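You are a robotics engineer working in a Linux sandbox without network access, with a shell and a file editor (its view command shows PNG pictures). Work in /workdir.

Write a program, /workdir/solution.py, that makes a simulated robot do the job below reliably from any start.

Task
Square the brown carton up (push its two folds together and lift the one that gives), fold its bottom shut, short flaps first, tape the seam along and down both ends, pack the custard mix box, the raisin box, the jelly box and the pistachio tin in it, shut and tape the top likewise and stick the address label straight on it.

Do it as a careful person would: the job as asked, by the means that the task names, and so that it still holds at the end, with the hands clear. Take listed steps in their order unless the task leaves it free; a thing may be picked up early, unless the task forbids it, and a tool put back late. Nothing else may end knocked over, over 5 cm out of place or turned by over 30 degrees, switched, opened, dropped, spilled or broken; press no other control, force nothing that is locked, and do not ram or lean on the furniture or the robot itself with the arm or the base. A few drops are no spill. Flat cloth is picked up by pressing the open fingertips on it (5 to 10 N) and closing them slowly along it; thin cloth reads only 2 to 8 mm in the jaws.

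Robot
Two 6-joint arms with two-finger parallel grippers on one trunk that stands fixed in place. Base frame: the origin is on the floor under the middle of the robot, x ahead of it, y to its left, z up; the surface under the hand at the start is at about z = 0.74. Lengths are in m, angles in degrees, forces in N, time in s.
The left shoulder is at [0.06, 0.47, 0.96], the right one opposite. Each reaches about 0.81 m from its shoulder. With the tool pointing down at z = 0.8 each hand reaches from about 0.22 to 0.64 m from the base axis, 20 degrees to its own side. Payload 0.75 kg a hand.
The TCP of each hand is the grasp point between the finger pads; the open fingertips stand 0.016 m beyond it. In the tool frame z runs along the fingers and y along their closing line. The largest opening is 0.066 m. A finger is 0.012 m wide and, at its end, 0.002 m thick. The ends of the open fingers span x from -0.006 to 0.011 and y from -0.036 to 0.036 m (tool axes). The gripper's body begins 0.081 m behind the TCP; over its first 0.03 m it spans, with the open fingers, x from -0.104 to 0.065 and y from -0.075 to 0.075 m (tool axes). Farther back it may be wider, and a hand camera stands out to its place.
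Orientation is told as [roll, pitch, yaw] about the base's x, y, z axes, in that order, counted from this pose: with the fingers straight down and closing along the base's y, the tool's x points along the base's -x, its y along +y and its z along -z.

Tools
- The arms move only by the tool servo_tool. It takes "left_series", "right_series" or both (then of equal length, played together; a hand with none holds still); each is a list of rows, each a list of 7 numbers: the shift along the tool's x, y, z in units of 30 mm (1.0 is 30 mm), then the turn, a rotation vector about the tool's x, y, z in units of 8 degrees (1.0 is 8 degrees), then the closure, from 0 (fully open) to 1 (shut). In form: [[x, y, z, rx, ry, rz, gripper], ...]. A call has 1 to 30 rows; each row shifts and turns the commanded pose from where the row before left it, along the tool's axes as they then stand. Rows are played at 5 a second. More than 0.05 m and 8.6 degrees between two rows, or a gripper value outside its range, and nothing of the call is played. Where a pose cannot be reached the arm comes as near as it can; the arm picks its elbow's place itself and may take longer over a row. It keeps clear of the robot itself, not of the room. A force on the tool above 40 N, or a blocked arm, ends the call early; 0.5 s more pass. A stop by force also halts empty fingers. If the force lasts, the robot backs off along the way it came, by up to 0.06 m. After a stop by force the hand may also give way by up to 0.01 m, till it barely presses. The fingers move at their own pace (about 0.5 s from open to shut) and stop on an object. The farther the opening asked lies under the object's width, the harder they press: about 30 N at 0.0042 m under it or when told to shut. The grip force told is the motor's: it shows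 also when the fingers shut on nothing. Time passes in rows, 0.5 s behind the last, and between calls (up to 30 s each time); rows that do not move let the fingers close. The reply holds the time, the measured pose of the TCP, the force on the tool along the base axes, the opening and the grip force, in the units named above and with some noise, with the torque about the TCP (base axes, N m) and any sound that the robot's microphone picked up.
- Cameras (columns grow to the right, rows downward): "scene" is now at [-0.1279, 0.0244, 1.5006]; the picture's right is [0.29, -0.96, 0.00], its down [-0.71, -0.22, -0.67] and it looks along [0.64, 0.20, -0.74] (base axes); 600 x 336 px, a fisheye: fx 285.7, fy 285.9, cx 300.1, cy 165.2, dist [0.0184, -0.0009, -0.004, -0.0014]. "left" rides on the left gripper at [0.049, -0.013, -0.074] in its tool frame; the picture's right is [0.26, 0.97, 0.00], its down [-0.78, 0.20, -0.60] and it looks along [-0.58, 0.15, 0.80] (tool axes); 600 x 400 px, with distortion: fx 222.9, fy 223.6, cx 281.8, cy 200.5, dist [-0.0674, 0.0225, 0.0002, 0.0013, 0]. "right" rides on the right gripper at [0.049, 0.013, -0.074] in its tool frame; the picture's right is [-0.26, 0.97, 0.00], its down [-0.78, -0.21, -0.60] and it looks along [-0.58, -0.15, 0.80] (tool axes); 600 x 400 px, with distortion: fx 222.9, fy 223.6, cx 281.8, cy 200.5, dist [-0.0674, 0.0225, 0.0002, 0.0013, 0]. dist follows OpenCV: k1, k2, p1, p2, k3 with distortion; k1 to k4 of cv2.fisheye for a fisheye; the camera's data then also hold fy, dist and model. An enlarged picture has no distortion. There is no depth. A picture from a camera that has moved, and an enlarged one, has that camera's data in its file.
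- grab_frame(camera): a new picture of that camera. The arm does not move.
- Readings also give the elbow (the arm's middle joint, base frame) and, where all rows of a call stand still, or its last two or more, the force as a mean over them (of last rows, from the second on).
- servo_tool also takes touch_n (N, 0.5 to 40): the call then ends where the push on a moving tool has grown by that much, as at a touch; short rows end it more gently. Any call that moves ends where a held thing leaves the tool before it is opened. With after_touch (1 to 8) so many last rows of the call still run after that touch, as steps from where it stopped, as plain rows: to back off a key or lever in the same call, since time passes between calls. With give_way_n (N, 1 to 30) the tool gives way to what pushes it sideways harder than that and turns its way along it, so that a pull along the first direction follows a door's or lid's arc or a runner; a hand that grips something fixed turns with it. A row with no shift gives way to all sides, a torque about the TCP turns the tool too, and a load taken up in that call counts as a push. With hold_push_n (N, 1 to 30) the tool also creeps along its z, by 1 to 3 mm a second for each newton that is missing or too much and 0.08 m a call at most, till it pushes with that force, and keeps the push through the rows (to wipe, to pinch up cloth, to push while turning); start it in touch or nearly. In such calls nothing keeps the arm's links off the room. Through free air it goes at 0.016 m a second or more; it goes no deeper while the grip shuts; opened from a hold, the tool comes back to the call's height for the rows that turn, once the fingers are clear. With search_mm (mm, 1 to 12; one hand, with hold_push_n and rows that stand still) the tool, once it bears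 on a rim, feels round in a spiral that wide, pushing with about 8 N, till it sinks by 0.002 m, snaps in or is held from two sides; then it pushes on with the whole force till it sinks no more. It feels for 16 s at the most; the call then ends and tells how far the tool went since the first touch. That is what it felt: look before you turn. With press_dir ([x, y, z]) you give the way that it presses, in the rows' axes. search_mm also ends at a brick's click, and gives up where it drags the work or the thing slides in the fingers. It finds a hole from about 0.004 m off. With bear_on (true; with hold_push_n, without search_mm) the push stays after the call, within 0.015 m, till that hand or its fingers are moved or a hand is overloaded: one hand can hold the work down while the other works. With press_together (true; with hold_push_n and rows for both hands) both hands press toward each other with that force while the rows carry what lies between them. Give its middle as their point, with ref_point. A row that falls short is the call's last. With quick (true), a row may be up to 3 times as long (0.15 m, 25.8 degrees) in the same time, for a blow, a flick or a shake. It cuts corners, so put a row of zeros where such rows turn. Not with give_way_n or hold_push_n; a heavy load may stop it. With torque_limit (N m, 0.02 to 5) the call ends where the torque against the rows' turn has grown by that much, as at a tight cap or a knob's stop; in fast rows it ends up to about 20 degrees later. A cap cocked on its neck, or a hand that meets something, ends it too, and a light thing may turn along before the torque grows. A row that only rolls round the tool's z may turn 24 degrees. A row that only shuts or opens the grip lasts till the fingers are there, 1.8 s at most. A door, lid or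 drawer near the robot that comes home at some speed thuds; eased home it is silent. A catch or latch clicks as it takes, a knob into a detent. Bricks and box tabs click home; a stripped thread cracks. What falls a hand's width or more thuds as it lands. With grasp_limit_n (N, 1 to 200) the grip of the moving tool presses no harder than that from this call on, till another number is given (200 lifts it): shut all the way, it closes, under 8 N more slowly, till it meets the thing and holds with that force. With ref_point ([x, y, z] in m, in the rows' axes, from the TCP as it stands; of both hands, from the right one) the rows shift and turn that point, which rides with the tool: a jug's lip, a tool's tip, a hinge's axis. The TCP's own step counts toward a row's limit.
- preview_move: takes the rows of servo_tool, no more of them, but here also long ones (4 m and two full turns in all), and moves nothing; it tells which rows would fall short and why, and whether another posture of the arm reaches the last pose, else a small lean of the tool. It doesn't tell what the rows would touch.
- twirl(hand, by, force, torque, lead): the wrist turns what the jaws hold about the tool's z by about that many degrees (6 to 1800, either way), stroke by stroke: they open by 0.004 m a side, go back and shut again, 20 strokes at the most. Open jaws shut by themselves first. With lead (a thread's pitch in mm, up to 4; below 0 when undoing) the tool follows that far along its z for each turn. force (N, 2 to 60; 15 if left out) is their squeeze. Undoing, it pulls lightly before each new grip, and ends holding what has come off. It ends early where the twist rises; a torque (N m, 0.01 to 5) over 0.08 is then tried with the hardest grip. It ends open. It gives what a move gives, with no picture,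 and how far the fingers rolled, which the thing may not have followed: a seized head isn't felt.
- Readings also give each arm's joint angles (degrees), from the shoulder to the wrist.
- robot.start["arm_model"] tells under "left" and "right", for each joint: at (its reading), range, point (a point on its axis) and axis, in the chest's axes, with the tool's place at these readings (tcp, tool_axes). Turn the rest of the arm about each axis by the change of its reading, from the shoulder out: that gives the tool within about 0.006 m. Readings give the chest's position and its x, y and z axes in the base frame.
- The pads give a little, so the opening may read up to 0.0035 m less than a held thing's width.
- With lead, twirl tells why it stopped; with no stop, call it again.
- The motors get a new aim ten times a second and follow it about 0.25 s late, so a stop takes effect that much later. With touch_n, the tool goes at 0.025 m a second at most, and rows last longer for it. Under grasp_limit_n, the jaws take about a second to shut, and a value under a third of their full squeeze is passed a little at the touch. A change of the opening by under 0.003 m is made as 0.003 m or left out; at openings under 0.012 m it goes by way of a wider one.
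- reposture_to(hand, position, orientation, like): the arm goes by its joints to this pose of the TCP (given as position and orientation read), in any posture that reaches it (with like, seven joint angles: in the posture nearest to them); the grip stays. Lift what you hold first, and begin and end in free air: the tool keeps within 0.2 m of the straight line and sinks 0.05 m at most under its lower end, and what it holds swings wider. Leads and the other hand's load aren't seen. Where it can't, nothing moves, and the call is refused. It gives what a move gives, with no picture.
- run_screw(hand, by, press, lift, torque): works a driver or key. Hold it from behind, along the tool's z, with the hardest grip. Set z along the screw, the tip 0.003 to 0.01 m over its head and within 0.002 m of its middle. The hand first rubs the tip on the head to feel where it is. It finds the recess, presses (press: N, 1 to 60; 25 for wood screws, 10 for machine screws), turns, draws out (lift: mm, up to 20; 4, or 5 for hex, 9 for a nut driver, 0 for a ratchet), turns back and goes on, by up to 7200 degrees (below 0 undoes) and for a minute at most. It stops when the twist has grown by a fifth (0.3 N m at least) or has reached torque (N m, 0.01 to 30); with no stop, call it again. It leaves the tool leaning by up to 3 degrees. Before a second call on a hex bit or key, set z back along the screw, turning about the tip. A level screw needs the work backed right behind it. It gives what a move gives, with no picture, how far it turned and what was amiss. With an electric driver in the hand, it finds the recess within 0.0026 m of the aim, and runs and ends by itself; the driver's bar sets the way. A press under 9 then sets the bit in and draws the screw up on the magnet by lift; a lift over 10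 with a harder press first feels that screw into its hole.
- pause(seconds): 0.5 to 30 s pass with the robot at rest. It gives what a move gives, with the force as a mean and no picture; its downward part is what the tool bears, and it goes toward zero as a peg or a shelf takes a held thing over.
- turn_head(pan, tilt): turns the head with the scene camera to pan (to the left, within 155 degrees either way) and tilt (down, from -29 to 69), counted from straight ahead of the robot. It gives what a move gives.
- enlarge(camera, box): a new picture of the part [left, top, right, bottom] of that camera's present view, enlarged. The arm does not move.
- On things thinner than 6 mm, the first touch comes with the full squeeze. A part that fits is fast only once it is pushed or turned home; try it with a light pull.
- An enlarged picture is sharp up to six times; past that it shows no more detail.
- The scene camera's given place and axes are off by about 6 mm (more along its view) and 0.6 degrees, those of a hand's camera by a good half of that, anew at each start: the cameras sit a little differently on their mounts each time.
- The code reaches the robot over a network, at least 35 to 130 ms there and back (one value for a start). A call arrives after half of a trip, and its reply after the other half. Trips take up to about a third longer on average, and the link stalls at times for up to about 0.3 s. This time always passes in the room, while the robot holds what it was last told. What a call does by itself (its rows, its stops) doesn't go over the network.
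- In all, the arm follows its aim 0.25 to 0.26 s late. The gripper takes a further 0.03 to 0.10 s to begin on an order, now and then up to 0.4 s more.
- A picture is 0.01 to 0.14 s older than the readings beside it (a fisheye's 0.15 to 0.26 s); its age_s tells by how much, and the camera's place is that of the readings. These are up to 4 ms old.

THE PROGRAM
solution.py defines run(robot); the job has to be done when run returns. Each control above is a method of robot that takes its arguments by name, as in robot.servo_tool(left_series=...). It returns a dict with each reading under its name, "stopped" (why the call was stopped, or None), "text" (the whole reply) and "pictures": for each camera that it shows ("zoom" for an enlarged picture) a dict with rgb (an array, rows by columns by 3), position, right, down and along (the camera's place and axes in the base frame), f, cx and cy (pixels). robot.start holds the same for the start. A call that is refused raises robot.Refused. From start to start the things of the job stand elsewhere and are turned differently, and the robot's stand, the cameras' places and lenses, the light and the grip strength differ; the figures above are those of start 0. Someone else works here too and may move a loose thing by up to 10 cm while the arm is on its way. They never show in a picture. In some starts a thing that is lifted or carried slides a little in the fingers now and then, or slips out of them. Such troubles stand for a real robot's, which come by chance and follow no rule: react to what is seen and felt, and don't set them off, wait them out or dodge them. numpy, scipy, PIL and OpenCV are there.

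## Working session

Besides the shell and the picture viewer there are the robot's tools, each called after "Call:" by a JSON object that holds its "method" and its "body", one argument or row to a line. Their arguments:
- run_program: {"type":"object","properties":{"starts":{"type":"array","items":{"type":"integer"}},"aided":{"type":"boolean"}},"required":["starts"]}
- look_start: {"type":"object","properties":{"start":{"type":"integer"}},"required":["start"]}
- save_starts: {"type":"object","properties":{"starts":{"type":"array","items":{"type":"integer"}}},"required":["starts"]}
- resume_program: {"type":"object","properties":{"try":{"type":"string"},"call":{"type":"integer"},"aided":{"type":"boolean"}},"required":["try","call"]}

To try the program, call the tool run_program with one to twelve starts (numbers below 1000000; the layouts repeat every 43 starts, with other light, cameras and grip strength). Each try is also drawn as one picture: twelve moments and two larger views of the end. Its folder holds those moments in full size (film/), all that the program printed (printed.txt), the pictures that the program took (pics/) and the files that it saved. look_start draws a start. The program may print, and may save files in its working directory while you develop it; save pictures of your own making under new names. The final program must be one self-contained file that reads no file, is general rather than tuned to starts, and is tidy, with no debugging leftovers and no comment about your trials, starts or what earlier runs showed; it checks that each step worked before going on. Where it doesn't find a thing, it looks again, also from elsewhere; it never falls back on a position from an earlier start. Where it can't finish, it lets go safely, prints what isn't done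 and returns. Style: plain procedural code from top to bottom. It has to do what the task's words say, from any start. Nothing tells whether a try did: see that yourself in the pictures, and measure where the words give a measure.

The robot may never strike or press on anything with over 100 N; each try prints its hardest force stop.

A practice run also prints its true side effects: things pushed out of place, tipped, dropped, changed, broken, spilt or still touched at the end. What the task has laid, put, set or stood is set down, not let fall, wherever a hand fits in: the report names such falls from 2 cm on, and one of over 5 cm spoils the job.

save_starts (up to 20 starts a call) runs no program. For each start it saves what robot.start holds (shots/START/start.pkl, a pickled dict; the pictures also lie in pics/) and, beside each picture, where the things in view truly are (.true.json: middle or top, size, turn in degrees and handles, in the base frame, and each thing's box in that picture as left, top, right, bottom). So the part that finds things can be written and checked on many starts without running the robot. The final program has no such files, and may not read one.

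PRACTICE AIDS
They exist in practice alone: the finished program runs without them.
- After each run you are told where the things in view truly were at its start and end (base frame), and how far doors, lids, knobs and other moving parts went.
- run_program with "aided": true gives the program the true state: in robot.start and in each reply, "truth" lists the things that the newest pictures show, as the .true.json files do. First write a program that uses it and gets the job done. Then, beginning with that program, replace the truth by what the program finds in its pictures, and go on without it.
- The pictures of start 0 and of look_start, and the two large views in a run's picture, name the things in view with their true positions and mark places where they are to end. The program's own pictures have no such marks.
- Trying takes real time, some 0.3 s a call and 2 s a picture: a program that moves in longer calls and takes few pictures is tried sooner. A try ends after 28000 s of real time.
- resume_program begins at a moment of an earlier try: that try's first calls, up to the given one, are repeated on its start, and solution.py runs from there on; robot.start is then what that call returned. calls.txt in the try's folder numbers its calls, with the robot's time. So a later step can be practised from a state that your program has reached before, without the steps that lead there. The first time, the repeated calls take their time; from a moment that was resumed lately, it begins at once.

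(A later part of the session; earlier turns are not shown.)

```bash
cd /workdir && sed -n 920,1400p solution.py
```

```text
# ---------------------------------------------------------------- the carton

LENGTH, WIDTH, WALL, FLAP = 0.21, 0.15, 0.106, 0.075
BOTTOM_UP, UPRIGHT, SHUT = WALL + FLAP, WALL + 0.001, 0.003


def carton_shape(numbers, rim, lying=False):
    """The numbers are the place, the shear and the inward angles of the left, right, far and near upper flap.

    A lying carton has its rim towards the robot, and its place is under the middle of that rim.
    """
    middle, along = frame_at(numbers)
    ahead = np.cross(along, Z)
    foot, across, up = (middle + ahead * rim + Z * 0.078, Z, -ahead) if lying else (middle, ahead, Z)
    across = across * cos(numbers[3]) + along * sin(numbers[3])
    shape = [np.array([foot + along * u + across * v + up * w
                       for u in (-0.108, 0.108) for v in (-0.0775, 0.0775) for w in (0.002, rim)])]
    for angle, out, half, side, span, length in zip(
            numbers[4:], (along, -along, across, -across), (0.107, 0.107, 0.077, 0.077),
            (across, across, along, along), (0.0715, 0.0715, 0.103, 0.103), (0.073, 0.073, 0.079, 0.079)):
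        shape.append(np.array([foot + up * rim + out * half + side * span * s + (up * cos(angle) - out * sin(angle)) * r
                               for s in (-1, 1) for r in (0, length)]))
    return [('brown', corners) for corners in shape]


def find_carton(*guesses):
    """The carton, as the best fitting guess of (place, rim, flaps, lying); `flaps` is empty when it is shut."""
    def model(place, rim, flaps, lying):
        return (lambda numbers: carton_shape(numbers, rim + SHUT * (len(flaps) == 0), lying), vec(*place, 0, *flaps),
                [0.01, 0.01, 5, 10 if lying and rim == BOTTOM_UP else 3] + [10] * len(flaps))

    best = guesses[0]
    if len(guesses) > 1:
        best = max(guesses, key=lambda guess: match('scene', *model(*guess), 0.13, guess[0][2] + TURNS)[1])
    (shape_at, guess, spread), (_, rim, flaps, lying) = model(*best), best
    numbers = find('carton', shape_at, guess, spread, least=0.58)
    centre, along = frame_at(numbers)
    state['heap'] = (centre, 0.2, 0.16) if lying else (centre, 0.17, rim + FLAP * bool(len(flaps)))
    state['guesses'] = [(numbers[:3], rim, numbers[4:], lying)]
    state['box'] = {'centre': centre, 'along': along, 'rim': rim, 'place': numbers[:3], 'shear': numbers[3],
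                    'flaps': numbers[4:], 'open': (numbers[6:] < 45).any(), 'lying': lying, 'shape': shape_at(numbers)}
    return state['box']


def expect(place, rim, flaps=(0, 0, 0, 0), lying=False):
    """Notes how the next deed should leave the carton."""
    state['guesses'].append((place, rim, flaps, lying))


def find_again():
    """The carton, as it was last seen or as it is expected."""
    return find_carton(*state['guesses'])


def check_unmoved(what, shape):
    if not lies_at([close_up(grab('scene'), shape)], shape):
        raise RuntimeError(f'the {what} is no longer where it was')


def leaning(towards, degrees, x):
    """Tool axes with the fingers down and the hand leaning towards a level direction."""
    return tool_axes(-Z * cos(degrees) - towards * sin(degrees), x)


def find_flat(near):
    """Place of the flat carton, with its heading pointing away from the printed wall."""
    place = find_thing('carton', near)
    picture = close_up(grab('scene'), flat_shape(place))
    middle, along = frame_at(place, TABLE + 0.008)
    u, v = np.meshgrid(np.arange(0.05, 0.15, 0.001), np.arange(-0.035, 0.035, 0.001))
    walls = [sample(picture['value'], project(picture, middle + side * along * u[..., None] + np.cross(along, Z) * v[..., None]))
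             for side in (-1, 1)]
    ink = [np.nanmean(np.abs(np.diff(np.log(wall + 0.02)))) for wall in walls]
    place = place + vec(0, 0, 180 * (ink[1] > ink[0]))
    return measure([picture], flat_shape, place, (0.01, 0.01, 5))[0]


def carry_flat(place, goal):
    """Takes the flat carton between the fingertips, by two opposite edges, and slides it towards the goal."""
    turn = wrap(goal[2] - place[2])
    for lead in (np.clip(turn / 2, -40, 40), 0):
        quarters = np.round((90 - lead - place[2]) / 90)
        first, half = wrap(place[2] + 90 * quarters), 0.13 if quarters % 2 else 0.18
        aside = max(0.3 - place[0] + half * abs(cos(first)), 0) / sin(first)    # Keeps the hands off the robot's platform.
        if aside < 0.13:
            break
    aside, half = min(aside, 0.09), half - 0.002 * (aside > 0.055)
    turn = np.clip(first + turn, 42, 138) - first
    shift = np.append(goal[:2] - place[:2], turn)
    at_thin_fold = {0: 'left', 2: 'right'}.get(quarters % 4)

    def hands(share, out=0.0, up=0.0, force=0.0):
        middle, across = frame_at(vec(*place[:2], first) + shift * share, TABLE + up)
        ahead, poses = np.cross(across, Z), {'push': {}}
        for hand in HANDS:
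            tips, axes = in_reach(hand, middle + ahead * aside + across * SIDE[hand] * (half + 0.002 + out),
                                  leaning(Y, 15 * (hand == 'left'), -ahead))
            poses[hand] = tips + Z * ((0.002 if hand == at_thin_fold else 0.005) + 0.008 * abs(axes[2, 0])), axes
            poses['push'][hand] = -across * SIDE[hand] * force - Z * 2.5 * (hand == at_thin_fold and up == 0)
        return poses

    arms['left']['grip'] = arms['right']['grip'] = 1.0
    swing(**hands(0, 0.012, 0.12))
    move(**hands(0, 0.012, 0.025), speed=0.02)
    settle(*HANDS)
    if lies_at([close_up(grab('scene'), flat_shape(place))], flat_shape(place)):
        move(**hands(0, 0.012), speed=0.008, free=False)
        move(**hands(0, force=6), speed=0.004, free=False)
        for share in np.linspace(0, 1, 3 + int(abs(turn) / 15)):
            move(**hands(share, up=0.001, force=6), speed=0.008, turn=3, free=False)
            if (np.linalg.norm(read_pose('left')[0] - read_pose('right')[0]) < 2 * half - 0.008
                    or np.linalg.norm(read_pose('left')[0] - arms['left']['aim'][0]) > 0.03):
                break
        move(**hands(share, 0.012, 0.001), speed=0.006, free=False)
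    move(shifted('left', Z * 0.14), shifted('right', Z * 0.14), speed=0.02)


def goods_edge():
    return min(shape_of(name, state['places'][name])[0][1][:, 1].min() for name in GOODS)


def fold_travel(place):
    """How far the left fold has to go to the right while the carton rises, to leave the left hand room."""
    middle, along = frame_at(place)
    return np.clip((middle + along * 0.18)[1] - min(-0.04, goods_edge() - 0.175), 0.03, 0.125)


def room_at(place):
    """The least gap that the flat carton and the hands at its folds would have at that place."""
    middle, along = frame_at(place)
    solids = [corners[::len(corners) // 16 + 1] for name in (*GOODS, 'tape gun') for _, corners in shape_of(name, state['places'][name])]
    points = np.vstack([np.linspace(corners[:, None], corners[None], 5).reshape(-1, 3) for corners in solids]) - middle
    u, v = points @ along, np.abs(points @ np.cross(along, Z))
    gaps = [np.maximum(np.abs(u - centre) - length, v - width).min() for centre, length, width in ((-0.04, 0.29, 0.03), (0.01, 0.2, 0.14))]
    foot = middle + along * (0.18 - fold_travel(place))
    return min(*gaps, 0.712 - np.linalg.norm((foot - shoulder('left'))[:2]))


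def lay_ready():
    """Brings the flat carton to where both hands can work on it. Gives its place."""
    goal = max((vec(x, y, angle) for x in np.arange(0.36, 0.42, 0.01) for y in np.arange(-0.26, -0.04, 0.01) for angle in range(81, 104, 4)),
               key=lambda place: min(room_at(place), 0.018) - np.abs(place - (0.395, -0.12, 93)) @ (0.03, 0.01, 0.0002))
    place = state['places']['carton']
    for _ in range(7):
        place = find_flat(place)
        if (np.abs(wrap(place - goal)) < (0.025, 0.04, 11)).all() and room_at(place) > min(room_at(goal), 0.014) - 0.009:
            return place
        if np.linalg.norm(place[:2] - shoulder('left')[:2]) > 0.86:
            place = shove('right', place, (0.36, 0.26), 0.1)
        else:
            carry_flat(place, goal)
            park(*HANDS)
            place = goal
    raise RuntimeError('the flat carton cannot be brought into place')


def at_folds(place, angle, force=0.0, share=0.0, left_tilt=22, right_tilt=35, level=0.009, out=0.0, up=0.0):
    """The hands at the folds of the tube that has risen by that angle; the right fold lies between the parted fingers."""
    middle, along = frame_at(place)
    ahead = np.cross(along, Z)
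    foot = middle + along * (0.18 - fold_travel(place) * share)
    rise = (Z * sin(angle) - along * cos(angle)) * np.interp(angle, (30, 55), (0, 0.008))
    fold = foot - along * (LENGTH + WIDTH * cos(angle)) + Z * (np.interp(angle, (9, 45), (level, 0.006)) + WIDTH * sin(angle))
    parted = (along * cos(right_tilt) + Z * sin(right_tilt)) * 0.012
    return {'left': in_reach('left', foot + rise + along * (0.002 + out) + Z * (0.001 + up), leaning(along, left_tilt, -ahead)),
            'right': (fold + parted - along * out + Z * up, leaning(-along, right_tilt, -ahead)),
            'push': {'left': -along * min(force, 15) - Z * (2 + 0.17 * force) * (angle < 25 and up == 0),
                     'right': unit(foot - fold) * force}}


def squeeze(place, angle, force, *details, **more):
    """Pushes the folds together, and gives how far apart the hands are then."""
    move(**at_folds(place, angle, force, *details, **more), speed=0.008 if angle else 0.004, free=False)
    span = np.linalg.norm(read_pose('left')[0] - read_pose('right')[0])
    if angle < 50 and force > 5 and span < np.linalg.norm(arms['left']['aim'][0] - arms['right']['aim'][0]) - 0.014:
        raise RuntimeError('a fingertip has slipped off its fold')
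    return span


def lift_fold(place):
    """Pushes the folds of the flat carton together and lifts the right one, harder and at other heights till it gives.

    A finger that slips over the fold takes it lower the next time, one that lifts the whole carton takes it higher.
    """
    along = frame_at(place)[1]
    for most in (20, 22, 24):
        level = np.clip(state['fold_level'], 0.006, 0.014)
        state['fold_level'] = level - 0.002
        move(**at_folds(place, 0, level=level, out=0.011), speed=0.008, free=False)
        squeeze(place, 0, 3, level=level)
        squeeze(place, 0, 14, level=level)
        force = min(most, 51 - max(np.linalg.norm(read_force(hand)) for hand in HANDS))
        flat = squeeze(place, 0, force, level=level)
        state['fold_level'] = level + 0.002
        if squeeze(place, 9, force, level=level) > flat - 0.0035:
            squeeze(place, 20, force - 3, level=level)
            if squeeze(place, 30, 12, 0, 22, 40, level) < flat - 0.003:
                return
        move(shifted('left', along * 0.012), shifted('right', -along * 0.03), speed=0.008, free=False)
    raise RuntimeError('the fold does not give')


def square_up(place):
    """Raises the tube between the two hands and bends it past square, so that it stays."""
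    middle, along = frame_at(place)
    ahead, corner = np.cross(along, Z), middle + along * (0.18 - fold_travel(place) - LENGTH) + Z * 0.004
    risen = place[3] if len(place) > 3 else 0

    def lean_on(angle, force):
        tips = corner + WIDTH * (Z * sin(angle) - along * cos(angle)) + (along * cos(15) + Z * sin(15)) * 0.012
        move(right=(tips, leaning(-along, 15, -ahead)), speed=0.01, push={'right': unit(along * 0.2 - Z) * force}, free=False)

    arms['left']['grip'], arms['right']['grip'] = 1.0, 0.7
    swing(**at_folds(place, risen, out=0.011, up=0.15))
    move(**at_folds(place, risen, out=0.011, up=0.018))
    check_unmoved('carton', flat_shape(place))
    if risen:
        move(**at_folds(place, risen - 3, out=0.011), speed=0.008, free=False)
        squeeze(place, risen - 3, 3, 0, 22, 40)
    else:
        lift_fold(place)
    for stage in ((30, 6, 0, 22, 40), (45, 6, 0.1, 22, 45), (54, 4, 0.45, 24, 48), (62, 4, 0.75, 30, 50), (75, 3, 0.95, 44, 50),
                  (90, 3, 1, 46, 40), (96, 3, 1, 46, 30)):
        if stage[0] > (risen or 30):
            squeeze(place, *stage)
    lean_on(98, 14)
    move(left=[shifted('left', along * 0.06 + Z * 0.08),
               in_reach('left', corner + along * 0.41 + Z * 0.25, leaning(along, 22, -ahead))], speed=0.02)
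    for angle, force in ((110, 10), (122, 6), (134, 5)):
        lean_on(angle, force)
    pause(10)
    for angle in (120, 105, 97):
        lean_on(angle, 1)
    move(right=shifted('right', Z * 0.03), speed=0.008)
    move(right=shifted('right', Z * 0.1))


def stand_up(box, goal):
    """Takes the open carton by the long flap that ends up on the far side, and stands it at the goal."""
    along, ahead = box['along'], np.cross(box['along'], Z)
    turn = wrap(goal[2] - box['place'][2])
    middle, goal_along = frame_at(goal)
    last_edge = middle - np.cross(goal_along, Z) * WIDTH / 2
    if box['lying']:
        first_edge = box['centre'] + along * WIDTH / 2 * sin(box['shear']) + ahead * box['rim']
        stages = [(angle, 1 - cos(angle), min(1, angle / 60), lift)
                  for angle, lift in zip(range(0, 91, 10), (0, 0, 0.005, 0.01, 0.012, 0.012, 0.012, 0.012, 0.01, 0.006))]
    else:
        first_edge = box['centre'] - ahead * WIDTH / 2
        stages = [(90, 0, 0, 0), (90, 0, 0, 0.006), (90, 1, 1, 0.006)]

    def grasp(angle, shifted_by, turned_by, lift, back=0.0):
        side = rot(Z, turn * turned_by) @ along
        tube = rot(side, angle) @ np.column_stack([np.cross(side, Z), side, Z])
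        hinge = first_edge + (last_edge - first_edge) * shifted_by + tube @ vec(-box['rim'], 0, WIDTH + 0.005)
        fingers = rot(side, max(18, angle + 2)) @ np.cross(side, Z)
        return hinge + Z * lift - fingers * (0.019 + back), tool_axes(fingers, -side)

    arms['right']['grip'] = 0.0
    swing(right=grasp(*stages[0][:3], 0.1 * box['lying'], 0.095))
    move(right=grasp(*stages[0], 0.095), speed=0.02)
    check_unmoved('carton', box['shape'])
    move(right=grasp(*stages[0]), speed=0.015)
    pinch_card('right')
    move(right=[grasp(*stage) for stage in stages[1:]], speed=0.015, turn=5)
    move(right=grasp(90, 1, 1, -0.002), speed=0.004, free=False)
    jaws(right=0)
    move(right=shifted('right', Z * 0.09), speed=0.02)


def pinch_card(hand):
    jaws(**{hand: 1}, grasp_limit_n=200)
    if not 0.0012 < read_gap(hand) < 0.006:
        raise RuntimeError('the fingers have missed the flap')


def box_point(box, u, v, z):
    """A point by its place along the seam, across it and over the rim."""
    return box['centre'] + box['along'] * u + np.cross(box['along'], Z) * v + Z * (box['rim'] + z)


def gap_offset(box):
    """How far the gap between the short flaps lies to the left of the right hand, seen by the edge of the flap under it."""
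    picture, lengths, widths = grab('right'), np.arange(-0.04, 0, 0.0005), np.arange(-0.035, -0.015, 0.002)
    points = read_pose('right')[0] + box['along'] * lengths[:, None, None] + np.cross(box['along'], Z) * widths[:, None]
    card = sample(np.log(picture['value'] + 0.03) + likeness(picture, 'brown'), project(picture, points)).mean(1)
    fall = -5 * ndimage.gaussian_filter1d(card, 2, order=1, mode='nearest')
    offset = lengths[fall.argmax()] + 0.031
    if not fall.max() > 0.4 or offset < -0.0047:
        raise RuntimeError('the right short flap has slipped from under the finger')
    return offset


def fold_short_flaps(box):
    """Folds both short flaps in at once, and leaves the open right hand on the two of them."""
    along = box['along']
    ahead = np.cross(along, Z)
    aside = rot(Z, 4) @ along

    def left(angle, radius, v=0.0, out=0.0):
        u = LENGTH / 2 + 0.005 * cos(angle) - radius * sin(angle) + out
        return box_point(box, u, v, radius * cos(angle) - 0.002), leaning(aside, 55, -aside)

    def right(angle, v=0.0, out=0.0, radius=0.064):
        u = 0.033 - LENGTH / 2 - 0.003 * cos(angle) + (radius + 0.003) * sin(angle) - out
        return box_point(box, u, v, radius * cos(angle) - 0.002), tool_axes(-Z, -ahead)

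    arms['left']['grip'], arms['right']['grip'] = 1.0, 0.0
    swing(left(0, 0.13, out=0.03), right(0, out=0.025, radius=0.13))
    check_unmoved('carton', box['shape'])
    move(left(0, 0.06, out=0.02), right(0, out=0.02), speed=0.015)
    settle(*HANDS)
    for left_angle, radius, right_angle, v in ((0, 0.06, 0, 0), (20, 0.06, 20, 0), (45, 0.056, 40, 0), (70, 0.05, 55, 0.015),
                                               (99, 0.045, 70, 0.03), (100, 0.045, 94, 0.03)):
        force = 3.0 * (left_angle > 0)
        move(left(left_angle, radius, -v), right(right_angle, v), speed=0.006, free=False,
             push={'left': (-along * cos(left_angle) - Z * sin(left_angle)) * force * 1.2,
                   'right': (along * cos(right_angle) - Z * sin(right_angle)) * force})
    for deeper, enough in ((0, 0.0017), (2, 0.0022), (5, 0.0032), (8, 0.0042), (8, 0.0042)):
        offset = gap_offset(box)
        if offset < enough:
            break
        move(left=left(100 + deeper, 0.045, -0.03), speed=0.004, free=False, push={'left': arms['left']['push']})
        move(right=shifted('right', along * max(0.002, offset - 0.001)), speed=0.004, free=False, push={'right': -Z * 3})
    else:
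        raise RuntimeError('the fingers do not reach from one short flap to the other')
    move(left=[shifted('left', along * 0.01 + Z * 0.03), shifted('left', along * 0.09 + Z * 0.06)], speed=0.015)


def over_seam(box, z):
    """The right hand with one fingertip over each long flap."""
    return box_point(box, -0.005, 0, z), leaning(-box['along'], 15, box['along'])


def fold_long_flaps(box):
    """Turns the near flap over the short ones, folds the far one and leaves the open right hand on the seam."""
    along = box['along']
    ahead = np.cross(along, Z)

    def pinch(angle, back=0.0):
        up = Z * cos(angle) + ahead * sin(angle)
        fingers = -up * cos(75) - along * sin(75)
        return box_point(box, 0.064, -WIDTH / 2 - 0.002, 0) + up * 0.046 - fingers * back, tool_axes(fingers, -up)

    def far(angle, radius, lean, out=0.0):
        tip = box_point(box, -0.005, WIDTH / 2 + 0.004 - radius * sin(angle) + out, radius * cos(angle) + 0.002 * sin(angle))
        return tip - (ahead * cos(lean) - Z * sin(lean)) * 0.033, rot(along, lean) @ over_seam(box, 0)[1]

    arms['left']['grip'] = 0.0
    far_open, near_open = box['flaps'][2:]
    swing(left=pinch(near_open, 0.08), flipped=['left'])
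    settle('left')
    move(left=pinch(near_open), speed=0.015)
    pinch_card('left')
    for first, last in ((near_open, 36), (36, 56)):
        move(left=[pinch(angle) for angle in np.linspace(first, last, 5)], turn=4, free=False)
        if np.linalg.norm(read_pose('left')[0] - arms['left']['aim'][0]) > 0.0095:
            raise RuntimeError('a short flap is in the way of the long one')
    move(right=[shifted('right', Z * 0.11), far(far_open, 0.1, 0, 0.02), far(far_open, 0.06, 15, 0.02)], speed=0.02)
    for angle, radius, lean in ((far_open, 0.06, 15), (far_open / 2 + 8, 0.06, 15), (15, 0.062, 15), (30, 0.062, 15), (42, 0.062, 15), (52, 0.057, 8)):
        force = (-ahead * cos(angle) - Z * sin(angle)) * 6.2 * (angle > far_open)
        move(arms['left']['aim'], far(angle, radius, lean), speed=0.006, free=False,
             push={'left': -force * vec(1, 1, 0) - Z * 6, 'right': force - Z * 2 * (angle > 10)})
    move(arms['left']['aim'], over_seam(box, 0.034), speed=0.006, free=False, push={'right': -Z * 8 - ahead * 3, 'left': ahead * 2})
    jaws(left=0.65)
    move(left=pinch(52, 0.1), speed=0.015)


def take_over_seam(box):
    """The right hand presses both long flaps shut; then the open left hand holds them down instead."""
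    def astride(z, out=0.0):
        return box_point(box, 0.07 + out, 0, z), leaning(box['along'], 42, box['along'])

    move(right=over_seam(box, 0.003), speed=0.006, free=False, push={'right': -Z * 11})
    arms['left']['grip'] = 0.0
    swing(left=astride(0.06, 0.06))
    move(left=astride(0.02), speed=0.02)
    move(left=astride(0.003), speed=0.006, free=False, push={'left': -Z * 14})
    arms['left']['holds'] = 'flaps'
    move(right=shifted('right', Z * 0.01), speed=0.005, free=False)
    move(right=shifted('right', Z * 0.06 - box['along'] * 0.04), speed=0.02)


def slide(box, goal):
    """Slides the standing carton between the open hands, each astride one of two opposite corners."""
    turn = wrap(goal[2] - box['place'][2])
    height = box['rim'] - 0.035

    def hands(share, out=0.0, up=0.0, force=0.0):
        along = rot(Z, turn * share) @ box['along']
        middle = box['centre'] + (frame_at(goal)[0] - box['centre']) * share + Z * (height + up)
        corner = along * 0.11 + np.cross(along, Z) * 0.077
        way = rot(Z, -45) @ along
        tips = corner + way * (out - 0.033)
        return {'left': in_reach('left', middle + tips + way * out + along * up, leaning(way, 55, way)),
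                'right': in_reach('right', middle - tips, leaning(-way, 17, -way)),
                'push': {'left': -unit(corner) * force, 'right': unit(corner) * force}}

    arms['left']['grip'] = arms['right']['grip'] = 0.0
    swing(**hands(0, 0.023, 0.07))
    check_unmoved('carton', box['shape'])
    move(**hands(0, 0.023), speed=0.02)
    move(**hands(0, force=3), speed=0.008, free=False)
    for share in (0.25, 0.5, 0.75, 1):
        move(**hands(share, force=3), speed=0.01, turn=3, free=False, wait=int(share))
    move(**hands(1, 0.023), speed=0.012, free=False)
    move(**hands(1, 0.023, 0.07))


def tip_over(box):
    """Lays the carton on its far wall: the left hand presses its foot down, the right one leads its near top edge."""
    along = box['along']
    ahead = np.cross(along, Z)
    foot = box['centre'] + ahead * 0.077

    def astride(angle, back=0.0):
        skew = 30 + angle * 0.38
        tips = ahead * (0.033 * cos(skew) - 0.154) + Z * (0.185 - 0.033 * sin(skew)) - along * 0.015
        lean = rot(along, angle - skew)
        return in_reach('right', foot + rot(along, angle) @ tips + lean @ Z * (0.002 + back), lean @ leaning(-along, 50, along))

    def press(angle, up=0.0):
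        tip = along * 0.025 - ahead * 0.018 + Z * (0.185 + up)
        return in_reach('left', foot + rot(along, angle) @ tip, leaning(along, 45, along))

    arms['left']['grip'], arms['right']['grip'] = 0.85, 0.0
    swing(press(0, 0.05), astride(0, 0.07))
    check_unmoved('carton', box['shape'])
    move(press(0, 0.015), astride(0, 0.01), speed=0.01)
    move(left=press(0), speed=0.005, free=False, push={'left': -Z * 6})
    for angle in (6, 12, 18, 24):
        move(press(angle), astride(angle), speed=0.006, free=False, wait=0,
             push={'left': rot(along, angle) @ -Z * (6 - angle / 8)})
    move(left=[press(24, 0.03), shifted('left', along * 0.15 + Z * 0.08 - ahead * 0.06)], speed=0.02)
    for angle in range(30, 91, 10):
        move(right=astride(angle), speed=0.01, turn=4, free=False, wait=0)
    move(right=shifted('right', Z * 0.05 + ahead * 0.01), speed=0.01)
    move(right=shifted('right', Z * 0.04 - ahead * 0.12))


def spread_flaps(box):
    """Bends both long flaps outwards, so that a hand fits between them."""
    along = box['along']
    ahead = np.cross(along, Z)

    def hands(angle, inside=0.0, up=0.0, force=0.0):
        v, z = WIDTH / 2 - 0.004 + 0.06 * sin(angle) - inside, 0.06 * cos(angle) + 0.003 * sin(angle) + up
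        return {'left': (box_point(box, 0.066 + up, v, z), leaning(along, 43, along)),
                'right': (box_point(box, 0.06, -v, z), leaning(-along, 20, along)),
                'push': {hand: (ahead * SIDE[hand] * cos(angle) - Z * sin(angle)) * force for hand in HANDS}}

    arms['left']['grip'] = arms['right']['grip'] = 1.0
    swing(**hands(0, 0.02, 0.06))
    check_unmoved('carton', box['shape'])
    move(**hands(0, 0.02), speed=0.015)
    for angle in (0, 20, 40, 58):
        move(**hands(angle, force=3 * (angle > 0)), speed=0.008, free=False)
    pause(8)
    move(**hands(25, 0.02), speed=0.01, free=False)
    move(**hands(25, 0.02, 0.08))


# ---------------------------------------------------------------- taping
# The gun's axes: x from the handle to the roller, z along the roll's axle.

ROLLER, GUN_GRIP = vec(0.1415, -0.0505, 0.003), vec(-0.04, -0.017, -0.019)
GUN_HAND, UPRIGHT_GUN, WALL_FORCES = leaning(-X, 4, X), 9, (5.3, 6.3, 7.3)
GUN_WAY, GUN_SPOT = vec(0.47, -0.47, TABLE + 0.3), vec(0.45, -0.55, TABLE)
GUN_OUTLINE = np.array([(x, y, z) for x, y in ((0.15, -0.06), (0.08, 0.04), (0.03, 0.062), (-0.153, -0.03))
                        for z in (-0.029, 0.029)])


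def held_gun(numbers):
    """The gun's middle and axes in the tool's axes, from how it has turned and slid in the fingers."""
    axes = GUN_HAND.T @ Rotation.from_rotvec(np.radians(numbers[:3])).as_matrix()
    return -axes @ (GUN_GRIP + numbers[3:]), axes


def gun_grip(place, side='plate'):
```

```bash
cd /workdir && sed -n 1400,1830p solution.py
```

```text
def gun_grip(place, side='plate'):
    """The hand at the handle's neck; on a gun that lies on its hub, at the handle's end and the other way round."""
    offset, turn = (vec(-0.122, 0.017, -0.023), 180) if 'hub' in side else (GUN_GRIP, 0)
    tips = vec(place[0], place[1], TABLE + 0.029) + rot(Z, place[2]) @ offset
    for skew in (0, 3, -3, 6, -6, 9, -9, 12, -12):
        hand = rot(Z, place[2] + turn + skew) @ GUN_HAND
        postures = [solve('right', (tips + Z * up, hand)) for up in (0, 0.1, 0.2)]
        if all(allowed(q) and abs(q[5] - postures[0][5]) < 90 and abs(q[5]) < 167 for q in postures):
            return tips, hand
    raise RuntimeError('the tape gun lies out of reach')


def on_gun_way(tips, axes, up=0.0):
    """The pose half way between the gun's place and the carton, with the wrist rolled as at the gun's place."""
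    return GUN_WAY + Z * up, rot(Z, -heading(tips - shoulder('right'))) @ axes


def grip_gun(place):
    """Takes the handle in a light grip and raises it a little. Gives the pose in which it was gripped."""
    arms['right']['grip'] = 0.0
    for _ in range(6):
        tips, axes = gun_grip(place, state['gun_side'])
        swing(right=(tips + Z * 0.11, axes), wait=3)
        near = sight('right', lying_gun, place, (0.01, 0.01, 5), 0.06, place[2] + np.arange(-30, 31, 6))
        if near is None:
            park('right')
            place = find_thing('tape gun', place)
            continue
        place, before = near, tips
        tips, axes = gun_grip(place, state['gun_side'])
        if np.linalg.norm(tips - before) > 0.02 or abs(solve('right', (tips, axes))[5] - arms['right']['joints'][5]) > 30:
            continue
        move(right=(tips + Z * 0.05, axes), speed=0.015)
        settle('right')
        if lies_at([grab('right')], lying_gun(place)) and approach('right', (tips, axes)):
            jaws(right=1, grasp_limit_n=14)
            if 0.016 < read_gap('right') < 0.028:
                state.setdefault('gun_home', place)
                state['places'].pop('tape gun', None)
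                hold_gun(vec(0, 80, 0, -0.07, 0, 0.015) if 'hub' in state['gun_side'] else vec(0, 47, 0, 0, 0, 0))
                move(right=(tips + Z * 0.02, axes), speed=0.005)
                return tips, axes
            jaws(right=0)
        move(right=shifted('right', Z * 0.08), speed=0.015)
    raise RuntimeError('the tape gun cannot be picked up')


def take_gun():
    """Lifts the gun in a light grip, so that its nose sinks till the handle lies against the hand."""
    tips, axes = grip_gun(state['places']['tape gun'])
    move(right=(tips + Z * 0.155, axes), speed=0.015)
    jaws(right=1, grasp_limit_n=200)
    move(right=[(tips + Z * 0.2, axes), on_gun_way(tips, axes)], speed=0.02)


def hold_gun(numbers):
    middle, axes = held_gun(numbers)
    state['gun'] = numbers
    arms['right'].update(holds='tape gun', point=middle + axes @ ROLLER, load=middle + GUN_OUTLINE @ axes.T)


def gun_in_hand(numbers, hub=False):
    (tips, hand), (middle, axes) = read_pose('right'), held_gun(numbers)
    return gun_shape(tips + hand @ middle, hand @ axes, hub)


def measure_gun(pictures, guesses, spread):
    """Notes how the gun sits in the fingers, from the guess that comes to fit the pictures best."""
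    hold_gun(max((measure(pictures, gun_in_hand, guess, spread) for guess in guesses), key=lambda found: found[2])[0])


def gun_sits_well(play=0.0):
    """Follows with the hand's camera how the gun gives way in the fingers; a tilt within the play is left to right itself."""
    picture = dict(grab('right'), dark=-1)
    numbers, share, count = fit(lambda numbers: [(picture, gun_in_hand(numbers, hub)) for hub in (False, True)],
                                state['gun'], (2, 4, 4, 0.001, 0.0005, 0.001), (0.014, 0.008, 0.005, 0.003))
    numbers[1] += np.clip(state['gun'][1] - numbers[1], -play, play)
    hold_gun(numbers)
    return (share > 0.35 and count > 40 and 24 < numbers[1] < 60 and np.linalg.norm(numbers[3:]) < 0.016
            and 0.019 < read_gap('right') < 0.027)


def gun_at(box, u, z, lean):
    """The hand's pose with the roller over the seam and the handle leaning along it."""
    down = -Z * cos(lean) - box['along'] * sin(lean)
    axle = np.cross(Z, box['along'])
    axes = np.column_stack([down, np.cross(axle, down), axle]) @ held_gun(state['gun'] * (0, 1, 0, 0, 0, 0))[1].T
    return in_reach('right', box_point(box, u, 0, z), axes, arms['right']['point'], 0.592)


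def roller_place(box):
    """Where the roller is: along the seam, across it and over the rim."""
    tips, axes = read_pose('right')
    offset = tips + axes @ arms['right']['point'] - box_point(box, 0, 0, 0)
    return vec(offset @ box['along'], offset @ np.cross(box['along'], Z), offset[2])


def roll(box, u, z, lean, push=np.zeros(3), speed=0.006):
    """Leads the roller there and gives the sounds that were heard. What the arm misses by is made up for next time."""
    state['heard'] = ''
    tips, axes = gun_at(box, u, z, lean)
    move(right=(tips + state['steer'], axes), speed=speed, free=False, push={'right': push})
    miss = box_point(box, *roller_place(box)) - box_point(box, u, 0, z)
    miss = miss - push * (push @ miss) / max(push @ push, 1e-6)
    state['steer'] = np.clip(state['steer'] - 0.6 * miss, -0.015, 0.015)
    well = gun_sits_well(1.5 * (push[2] < 0))
    if not well:
        raise RuntimeError('the tape gun has slipped in the fingers')
    return state['heard']


def lay_along(box, *places):
    """Rolls over the top from place to place. Where no tape comes off the roll, it goes back and presses harder."""
    for start, end in zip(places, places[1:]):
        for force in (11, 15, 19):
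            if force > 11 or abs(roller_place(box)[1]) > 0.0055:
                for u in roller_place(box)[0], start:
                    roll(box, u, 0.024, UPRIGHT_GUN)
                roll(box, start, 0.016, UPRIGHT_GUN, -Z * force)
            if 'rip' in roll(box, end, 0.016, UPRIGHT_GUN, -Z * force):
                break
        else:
            raise RuntimeError('the tape does not stick to the seam')


def hold_corner(box):
    """The left hand makes way for the gun and presses on the far left corner instead."""
    way = rot(Z, -47) @ box['along']

    def corner(z, out=0.0):
        return box_point(box, 0.06, 0.06, z) + way * out, leaning(way, 62, way)

    back_off('left', 0.018)
    arms['left']['grip'] = 0.8
    move(left=[corner(0.03, 0.03), corner(0.015)], speed=0.015)
    move(left=corner(0.004), speed=0.005, free=False, push={'left': -Z * 12})


def back_off(hand, distance):
    """Takes the load off the fingertips and draws them back."""
    move(**{hand: arms[hand]['aim']}, free=False)
    move(**{hand: shifted(hand, unit(Z * 0.5 - arms[hand]['aim'][1][:, 2]) * distance)}, speed=0.006, free=False)


def press_wall(box, end, z, lean, force):
    """Presses the roller on an end wall, less hard as the gun twists in the fingers."""
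    eased = 4.4 if lean > 60 else 3.1
    force = np.interp(abs(state['gun'][2]), (6.5, 8.5, 13, 16), (force, eased, eased, eased - 0.8))
    return roll(box, 0.122 * end, z, lean, -box['along'] * end * force, 0.004)


def hover(box, u, z, lean):
    """Brings the roller to that place beside the carton, and makes sure that it has got there."""
    for _ in range(4):
        roll(box, u, z, lean, speed=0.01)
        if np.linalg.norm(roller_place(box) - (u, 0, z)) < 0.004:
            return


def tape_right_end(box):
    """Lays the tape up the right wall, over the edge and along the top as far as the left hand allows."""
    swing(right=gun_at(box, -0.21, 0.03, -20), turn=8, wait=3)
    measure_gun([close_up(grab('scene'), gun_in_hand(state['gun'])), grab('right')],
                [state['gun'] + vec(0, more, 0, 0, 0, 0) for more in (-10, 0, 10)], (2, 8, 2, 0.006, 0.001, 0.004))
    if not gun_sits_well():
        raise RuntimeError('the tape gun does not sit right in the hand')
    state['steer'] = np.zeros(3)
    for force in WALL_FORCES:
        move(right=gun_at(box, -0.15, -0.04, -55), speed=0.02)
        hover(box, -0.128, -0.04, -55)
        for z in (-0.038, -0.04, -0.032):
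            press_wall(box, -1, z, -55, force)
        heard = ''.join(press_wall(box, -1, z, -55, force) for z in (-0.022, -0.012, -0.003))
        roll(box, -0.126, 0.004, -50)
        roll(box, -0.118, 0.024, -25, speed=0.01)
        hover(box, -0.1, 0.025, UPRIGHT_GUN)
        heard += roll(box, -0.1, 0.016, UPRIGHT_GUN, -Z * 11)
        if 'rip' in heard and 'snap' not in heard:
            return lay_along(box, -0.1, -0.065, -0.03)
        move(right=[gun_at(box, -0.1, 0.035, 0), gun_at(box, -0.16, 0.03, -25)], speed=0.015)
    raise RuntimeError('the tape does not stick to the right end')


def tape_left_end(box):
    """Lays the tape along the rest of the top, over the edge and down the left wall, and cuts it there."""
    lay_along(box, -0.03, 0.005, 0.04, 0.075)
    for force in WALL_FORCES:
        roll(box, 0.098, 0.016, UPRIGHT_GUN, -Z * 11)
        roll(box, 0.1, 0.024, UPRIGHT_GUN)
        roll(box, 0.122, 0.018, 45, speed=0.01)
        hover(box, 0.129, -0.002, 69)
        heard = [press_wall(box, 1, z, 69, force) for z in (-0.002, -0.004, -0.013, -0.022)]
        if 'rip' in ''.join(heard[2:]) and 'snap' not in ''.join(heard):
            break
        move(right=[gun_at(box, 0.145, -0.022, 69), gun_at(box, 0.14, 0.03, 45)], speed=0.015)
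        hover(box, 0.07, 0.026, UPRIGHT_GUN)
        roll(box, 0.07, 0.016, UPRIGHT_GUN, -Z * 11)
    else:
        raise RuntimeError('the tape does not stick to the left end')
    for again, aside in enumerate((0, 0.009, -0.009, 0)):
        seam = dict(box, centre=box['centre'] + np.cross(box['along'], Z) * aside)
        if again:
            hover(seam, 0.129, -0.031, 69)
        if any('rip' in press_wall(seam, 1, z, 69, force + 0.4 * again) for z in (-0.031, -0.04)):
            break
    for lean in (56, 46, 41, 36, 31, 26):
        if press_wall(seam, 1, -0.041, lean, force).endswith('snap'):
            break
    else:
        raise RuntimeError('the tape is not cut')
    state['strips'].append(box['rim'])
    state['fresh_tape'] = True
    move(right=gun_at(box, 0.145, -0.04, 42), speed=0.006, free=False)
    move(right=[gun_at(box, 0.16, 0.04, 25), gun_at(box, 0.1, 0.1, 0), gun_at(box, -0.2, 0.1, -10)], speed=0.02)


def put_gun_back():
    """Sets the gun's nose on the table and lowers the handle; if it has slipped, the head sees first how it hangs."""
    tips, axes = gun_grip(state['gun_home'])
    forward = unit(axes[:, 0] * vec(1, 1, 0))
    nose = vec(*(tips + forward * 0.19)[:2], TABLE)

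    def lowered(angle, up=0.0):
        arm = tips + forward * state['gun'][3] + Z * max(state['gun'][5] - 0.004, 0) - nose
        return in_reach('right', nose + rot(np.cross(Z, forward), angle) @ arm + Z * up, axes, reach=0.6)

    swing(right=on_gun_way(tips, axes, 0.05), turn=8, wait=3)
    if not gun_sits_well():
        measure_gun([enlarge(grab('scene'), GUN_WAY, 0.2)],
                    [vec(0, turn, 0, slide, 0, 0) for turn in range(25, 96, 10) for slide in np.arange(0.01, -0.1, -0.015)],
                    (5, 6, 8, 0.008, 0.002, 0.005))
    steepest = min(state['gun'][1] + 4, 85)
    move(right=lowered(steepest, 0.035))
    move(right=[lowered(angle) for angle in np.linspace(steepest, 0, 8)], speed=0.01, free=False)
    release('right')
    move(right=shifted('right', Z * 0.13), wait=3)
    state['gun_side'] = 'plate'
    place = sight('right', lying_gun, state['gun_home'], (0.01, 0.01, 5), 0.06, state['gun_home'][2] + TURNS, 0.5)
    if place is None or not is_home(place):
        raise RuntimeError('the tape gun has not come to lie in its place')
    state['places']['tape gun'] = place


def is_home(place):
    return np.linalg.norm((place - state['gun_home'])[:2]) < 0.035 and abs(wrap(place[2] - state['gun_home'][2])) < 20


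def find_fallen_gun():
    """Notes on which side the gun lies, and gives its place. The right hand looks, as the carton may hide it from the head."""
    def seen_on(side, near, reach):
        state['gun_side'] = side
        return *match('right', lying_gun, near, (0.01, 0.01, 5), reach, range(0, 360, 10)), side

    arms['right']['grip'], sightings = 0.0, []
    for place in vec(0.48, -0.5, 0), vec(0.36, -0.56, 0), vec(0.62, -0.56, 0), vec(0.52, -0.38, 0):
        for reach in (0.24, 0.07):
            view = looking_at('right', vec(place[0], place[1] - 0.03, TABLE + 0.04), unit(Z * 3 - X - Y), 0.34, -Y)
            swing(right=in_reach('right', *view), wait=3)
            sightings.append(max((seen_on(side, place, reach) for side in GUN_SIDES), key=lambda found: found[1]))
            place, share, state['gun_side'] = sightings[-1]
        if share > 0.45:
            return place
    place, share, state['gun_side'] = max(sightings, key=lambda found: found[1])
    if share < 0.4:
        raise RuntimeError('the tape gun is not to be seen')
    return place


def stroke(start, shift):
    """Presses the right hand's shut fingertips on a point and draws them along."""
    def tips(point, up=0.0):
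        return in_reach('right', point + Z * up, leaning(unit(shift), 18, -X))

    arms['right']['grip'] = 1.0
    swing(right=tips(start, 0.13))
    move(right=tips(start, 0.015), speed=0.015)
    settle('right')
    move(right=tips(start), speed=0.008, free=False, push={'right': -Z * 11})
    move(right=tips(start + shift), speed=0.008, free=False, push={'right': unit(shift) * 5 - Z * 11})
    move(right=tips(start + shift, 0.1), speed=0.015)


def right_fallen_gun():
    """Where the gun has slipped out, topples it, drags it clear and turns it over till it lies ready on its plate."""
    for _ in range(8):
        if 'tape gun' in state['places']:
            return
        place = find_fallen_gun()
        (middle, along), reel = frame_at(place), lying_gun(place)[0][1]
        top = vec(*reel.mean(0)[:2], reel[:, 2].max())
        astray, across = GUN_SPOT - middle + along * 0.04, np.cross(along, Z)
        if 'roll' in state['gun_side']:
            way = across * np.sign(astray @ across + 0.06)
            stroke(top + way * 0.008, way * 0.08)
        elif np.linalg.norm(astray) > 0.08 and not is_home(place):
            stroke(top, unit(astray) * min(np.linalg.norm(astray), 0.16))
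        elif 'hub' in state['gun_side']:
            axes = grip_gun(place)[1] @ rot(Y, -25)    # Leaning so, the hand will swing the hanging gun past the plumb line.
            move(right=in_reach('right', middle + Z * 0.32, axes), speed=0.015)
            jaws(right=1, grasp_limit_n=200)
            put_gun_back()
        else:
            state['places']['tape gun'] = place
        park('right')
    raise RuntimeError('the tape gun cannot be righted')


def covered(picture, points, across):
    """Whether tape, which is deeper in colour than the card beside it, lies on both sides of these points."""
    beside, on = (np.array([sample(picture['saturation'], project(picture, points + across * v)) for v in (-far, far)])
                  for far in (0.055, 0.006))
    return (on > 1.18 * np.nanmedian(beside)).mean() > 0.85


def is_taped(box, depth):
    """Looks along the seam and down the left end with the head, and down the right end with the right hand."""
    across = np.cross(box['along'], Z)
    seam = np.linspace(box_point(box, -0.1, 0, SHUT), box_point(box, 0.1, 0, SHUT), 14)
    left, right = (np.linspace(box_point(box, u, 0, -0.004), box_point(box, u, 0, -depth), 6) for u in (0.108, -0.108))
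    picture = close_up(grab('scene'), box['shape'])
    arms['right']['grip'] = 0.0
    view = looking_at('right', right[0] - Z * 0.074, unit(Z * 1.3 - box['along']), 0.3, box['along'])
    swing(right=in_reach('right', *view), wait=3)
    seen_from_right = grab('right')
    park('right')
    return covered(picture, seam, across) & covered(picture, left, across) & covered(seen_from_right, right, across)


# ---------------------------------------------------------------- packing

HANDOVER = vec(0.29, -0.035, 0, TABLE)
FLOOR = TABLE + 0.008


def hits_carton(pose):
    """Whether a hand in this pose would be in the way of the open carton's walls or flaps."""
    box = state['box']
    points = pose[0] + np.vstack([OUTLINE, OUTLINE * (0.5, 0.5, 1)]) @ pose[1].T - box_point(box, 0, 0, 0)
    u, v, z = np.abs(points @ box['along']), np.abs(points @ np.cross(box['along'], Z)), points[:, 2]
    return ((u < 0.118) & (v < 0.078 + 0.45 * np.maximum(z, 0)) & (z < FLAP + 0.005)).any()


def roomiest(hand, poses):
    """Of several poses, one beside the carton that leaves the joints most room."""
    def room(pose):
        joints = solve(hand, pose)
        if not allowed(joints):
            return -999
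        return min((joints - JOINT_LOW).min(), (JOINT_HIGH - joints).min(), 40) - abs(joints[5]) / 100 - 50 * hits_carton(pose)
    return max(poses, key=room)


def goods_grip(name, numbers, side, lean):
    """The hand over a thing at (x, y, heading, foot), with its camera towards that side."""
    return frame_at(numbers, numbers[3] + goods_size(name)[2] - 0.016)[0], leaning(-side, lean, side)


def draw_clear(name, numbers):
    """Draws a thing to where it can be gripped, with a fingertip on its top, and gives where it should be then."""
    def tips(numbers, up=0.0):
        return in_reach('left', frame_at(numbers, top + up)[0], leaning(way, 42, way))

    way, top = rot(Z, -20) @ state['box']['along'], numbers[3] + goods_size(name)[2]
    goal = np.append(off_edge(HANDOVER)[:2], numbers[2:])
    park('right')
    arms['left']['grip'] = 1.0
    swing(left=tips(goal, 0.12))
    move(left=tips(numbers, 0.02), speed=0.015)
    for stage in (numbers, goal):
        move(left=tips(stage), speed=0.006, free=False, push={'left': -Z * 5})
    move(left=tips(goal, 0.08), speed=0.015)
    park('left')
    return goal


def take_goods(hand, name, numbers, lean):
    """Looks, picks the thing up and lifts it a little."""
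    def shape_at(numbers):
        return goods_shape(name, numbers, numbers[3])

    def grip(numbers):
        along = frame_at(numbers)[1]
        sides = (X, -X, Y, -Y)[:2 if lean else 4] if 'tin' in name else (along, -along)
        return roomiest(hand, [in_reach(hand, *goods_grip(name, numbers, side, lean), reach=0.586) for side in sides])

    def look_again(numbers):
        state['goods'][name] = find(name, shape_at, numbers, (0.01, 0.01, 5, 0.0001), headings=headings)
        return state['goods'][name]

    spread, headings = (0.01, 0.01, 5, 0.005), range(0, 180, 10)
    for _ in range(7):
        place, axes = grip(numbers)
        if hits_carton((place, axes)) or -axes[2, 2] < cos(lean + 13):
            numbers = look_again(draw_clear(name, numbers))
            continue
        arms[hand]['grip'] = 0.0
        swing(**{hand: (place + Z * 0.07, axes)}, wait=3)
        near = sight(hand, shape_at, numbers, spread, 0.06, headings)
        if near is None:
            park(hand)
            numbers = look_again(numbers)
            continue
        numbers, before = near, place
        place, axes = grip(numbers)
        turned = np.linalg.norm(rotvec(axes.T @ arms[hand]['aim'][1]))
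        if np.linalg.norm(place - before) > 0.02 or turned > 25 or hits_carton((place, axes)):
            continue
        move(**{hand: (place + Z * 0.028, axes)}, speed=0.015)
        settle(hand)
        if lies_at([grab(hand)], shape_at(numbers)) and approach(hand, (place, axes)):
            jaws(**{hand: 1}, grasp_limit_n=10)
            place, axes = read_pose(hand)
            held = (shape_at(numbers)[0][1] - place) @ axes
            if abs(read_gap(hand) - goods_size(name)[1]) < 0.006:
                arms[hand].update(holds=name, load=held)
                move(**{hand: shifted(hand, Z * 0.03)}, speed=0.01)
                return
            release(hand)
        move(**{hand: shifted(hand, Z * 0.07)}, speed=0.015)
    raise RuntimeError(f'the {name} cannot be picked up')


def set_down(hand, pose, height):
    """Lowers what the hand holds from that height till it stands, lets go and rises again."""
    place, axes = pose
    swing(**{hand: (place + Z * height, axes)})
    settle(hand)
    for _ in range(2):
        if approach(hand, (place + Z * 0.012, axes)):
            move(**{hand: (place - Z * 0.001, axes)}, speed=0.004, free=False)
            break
```

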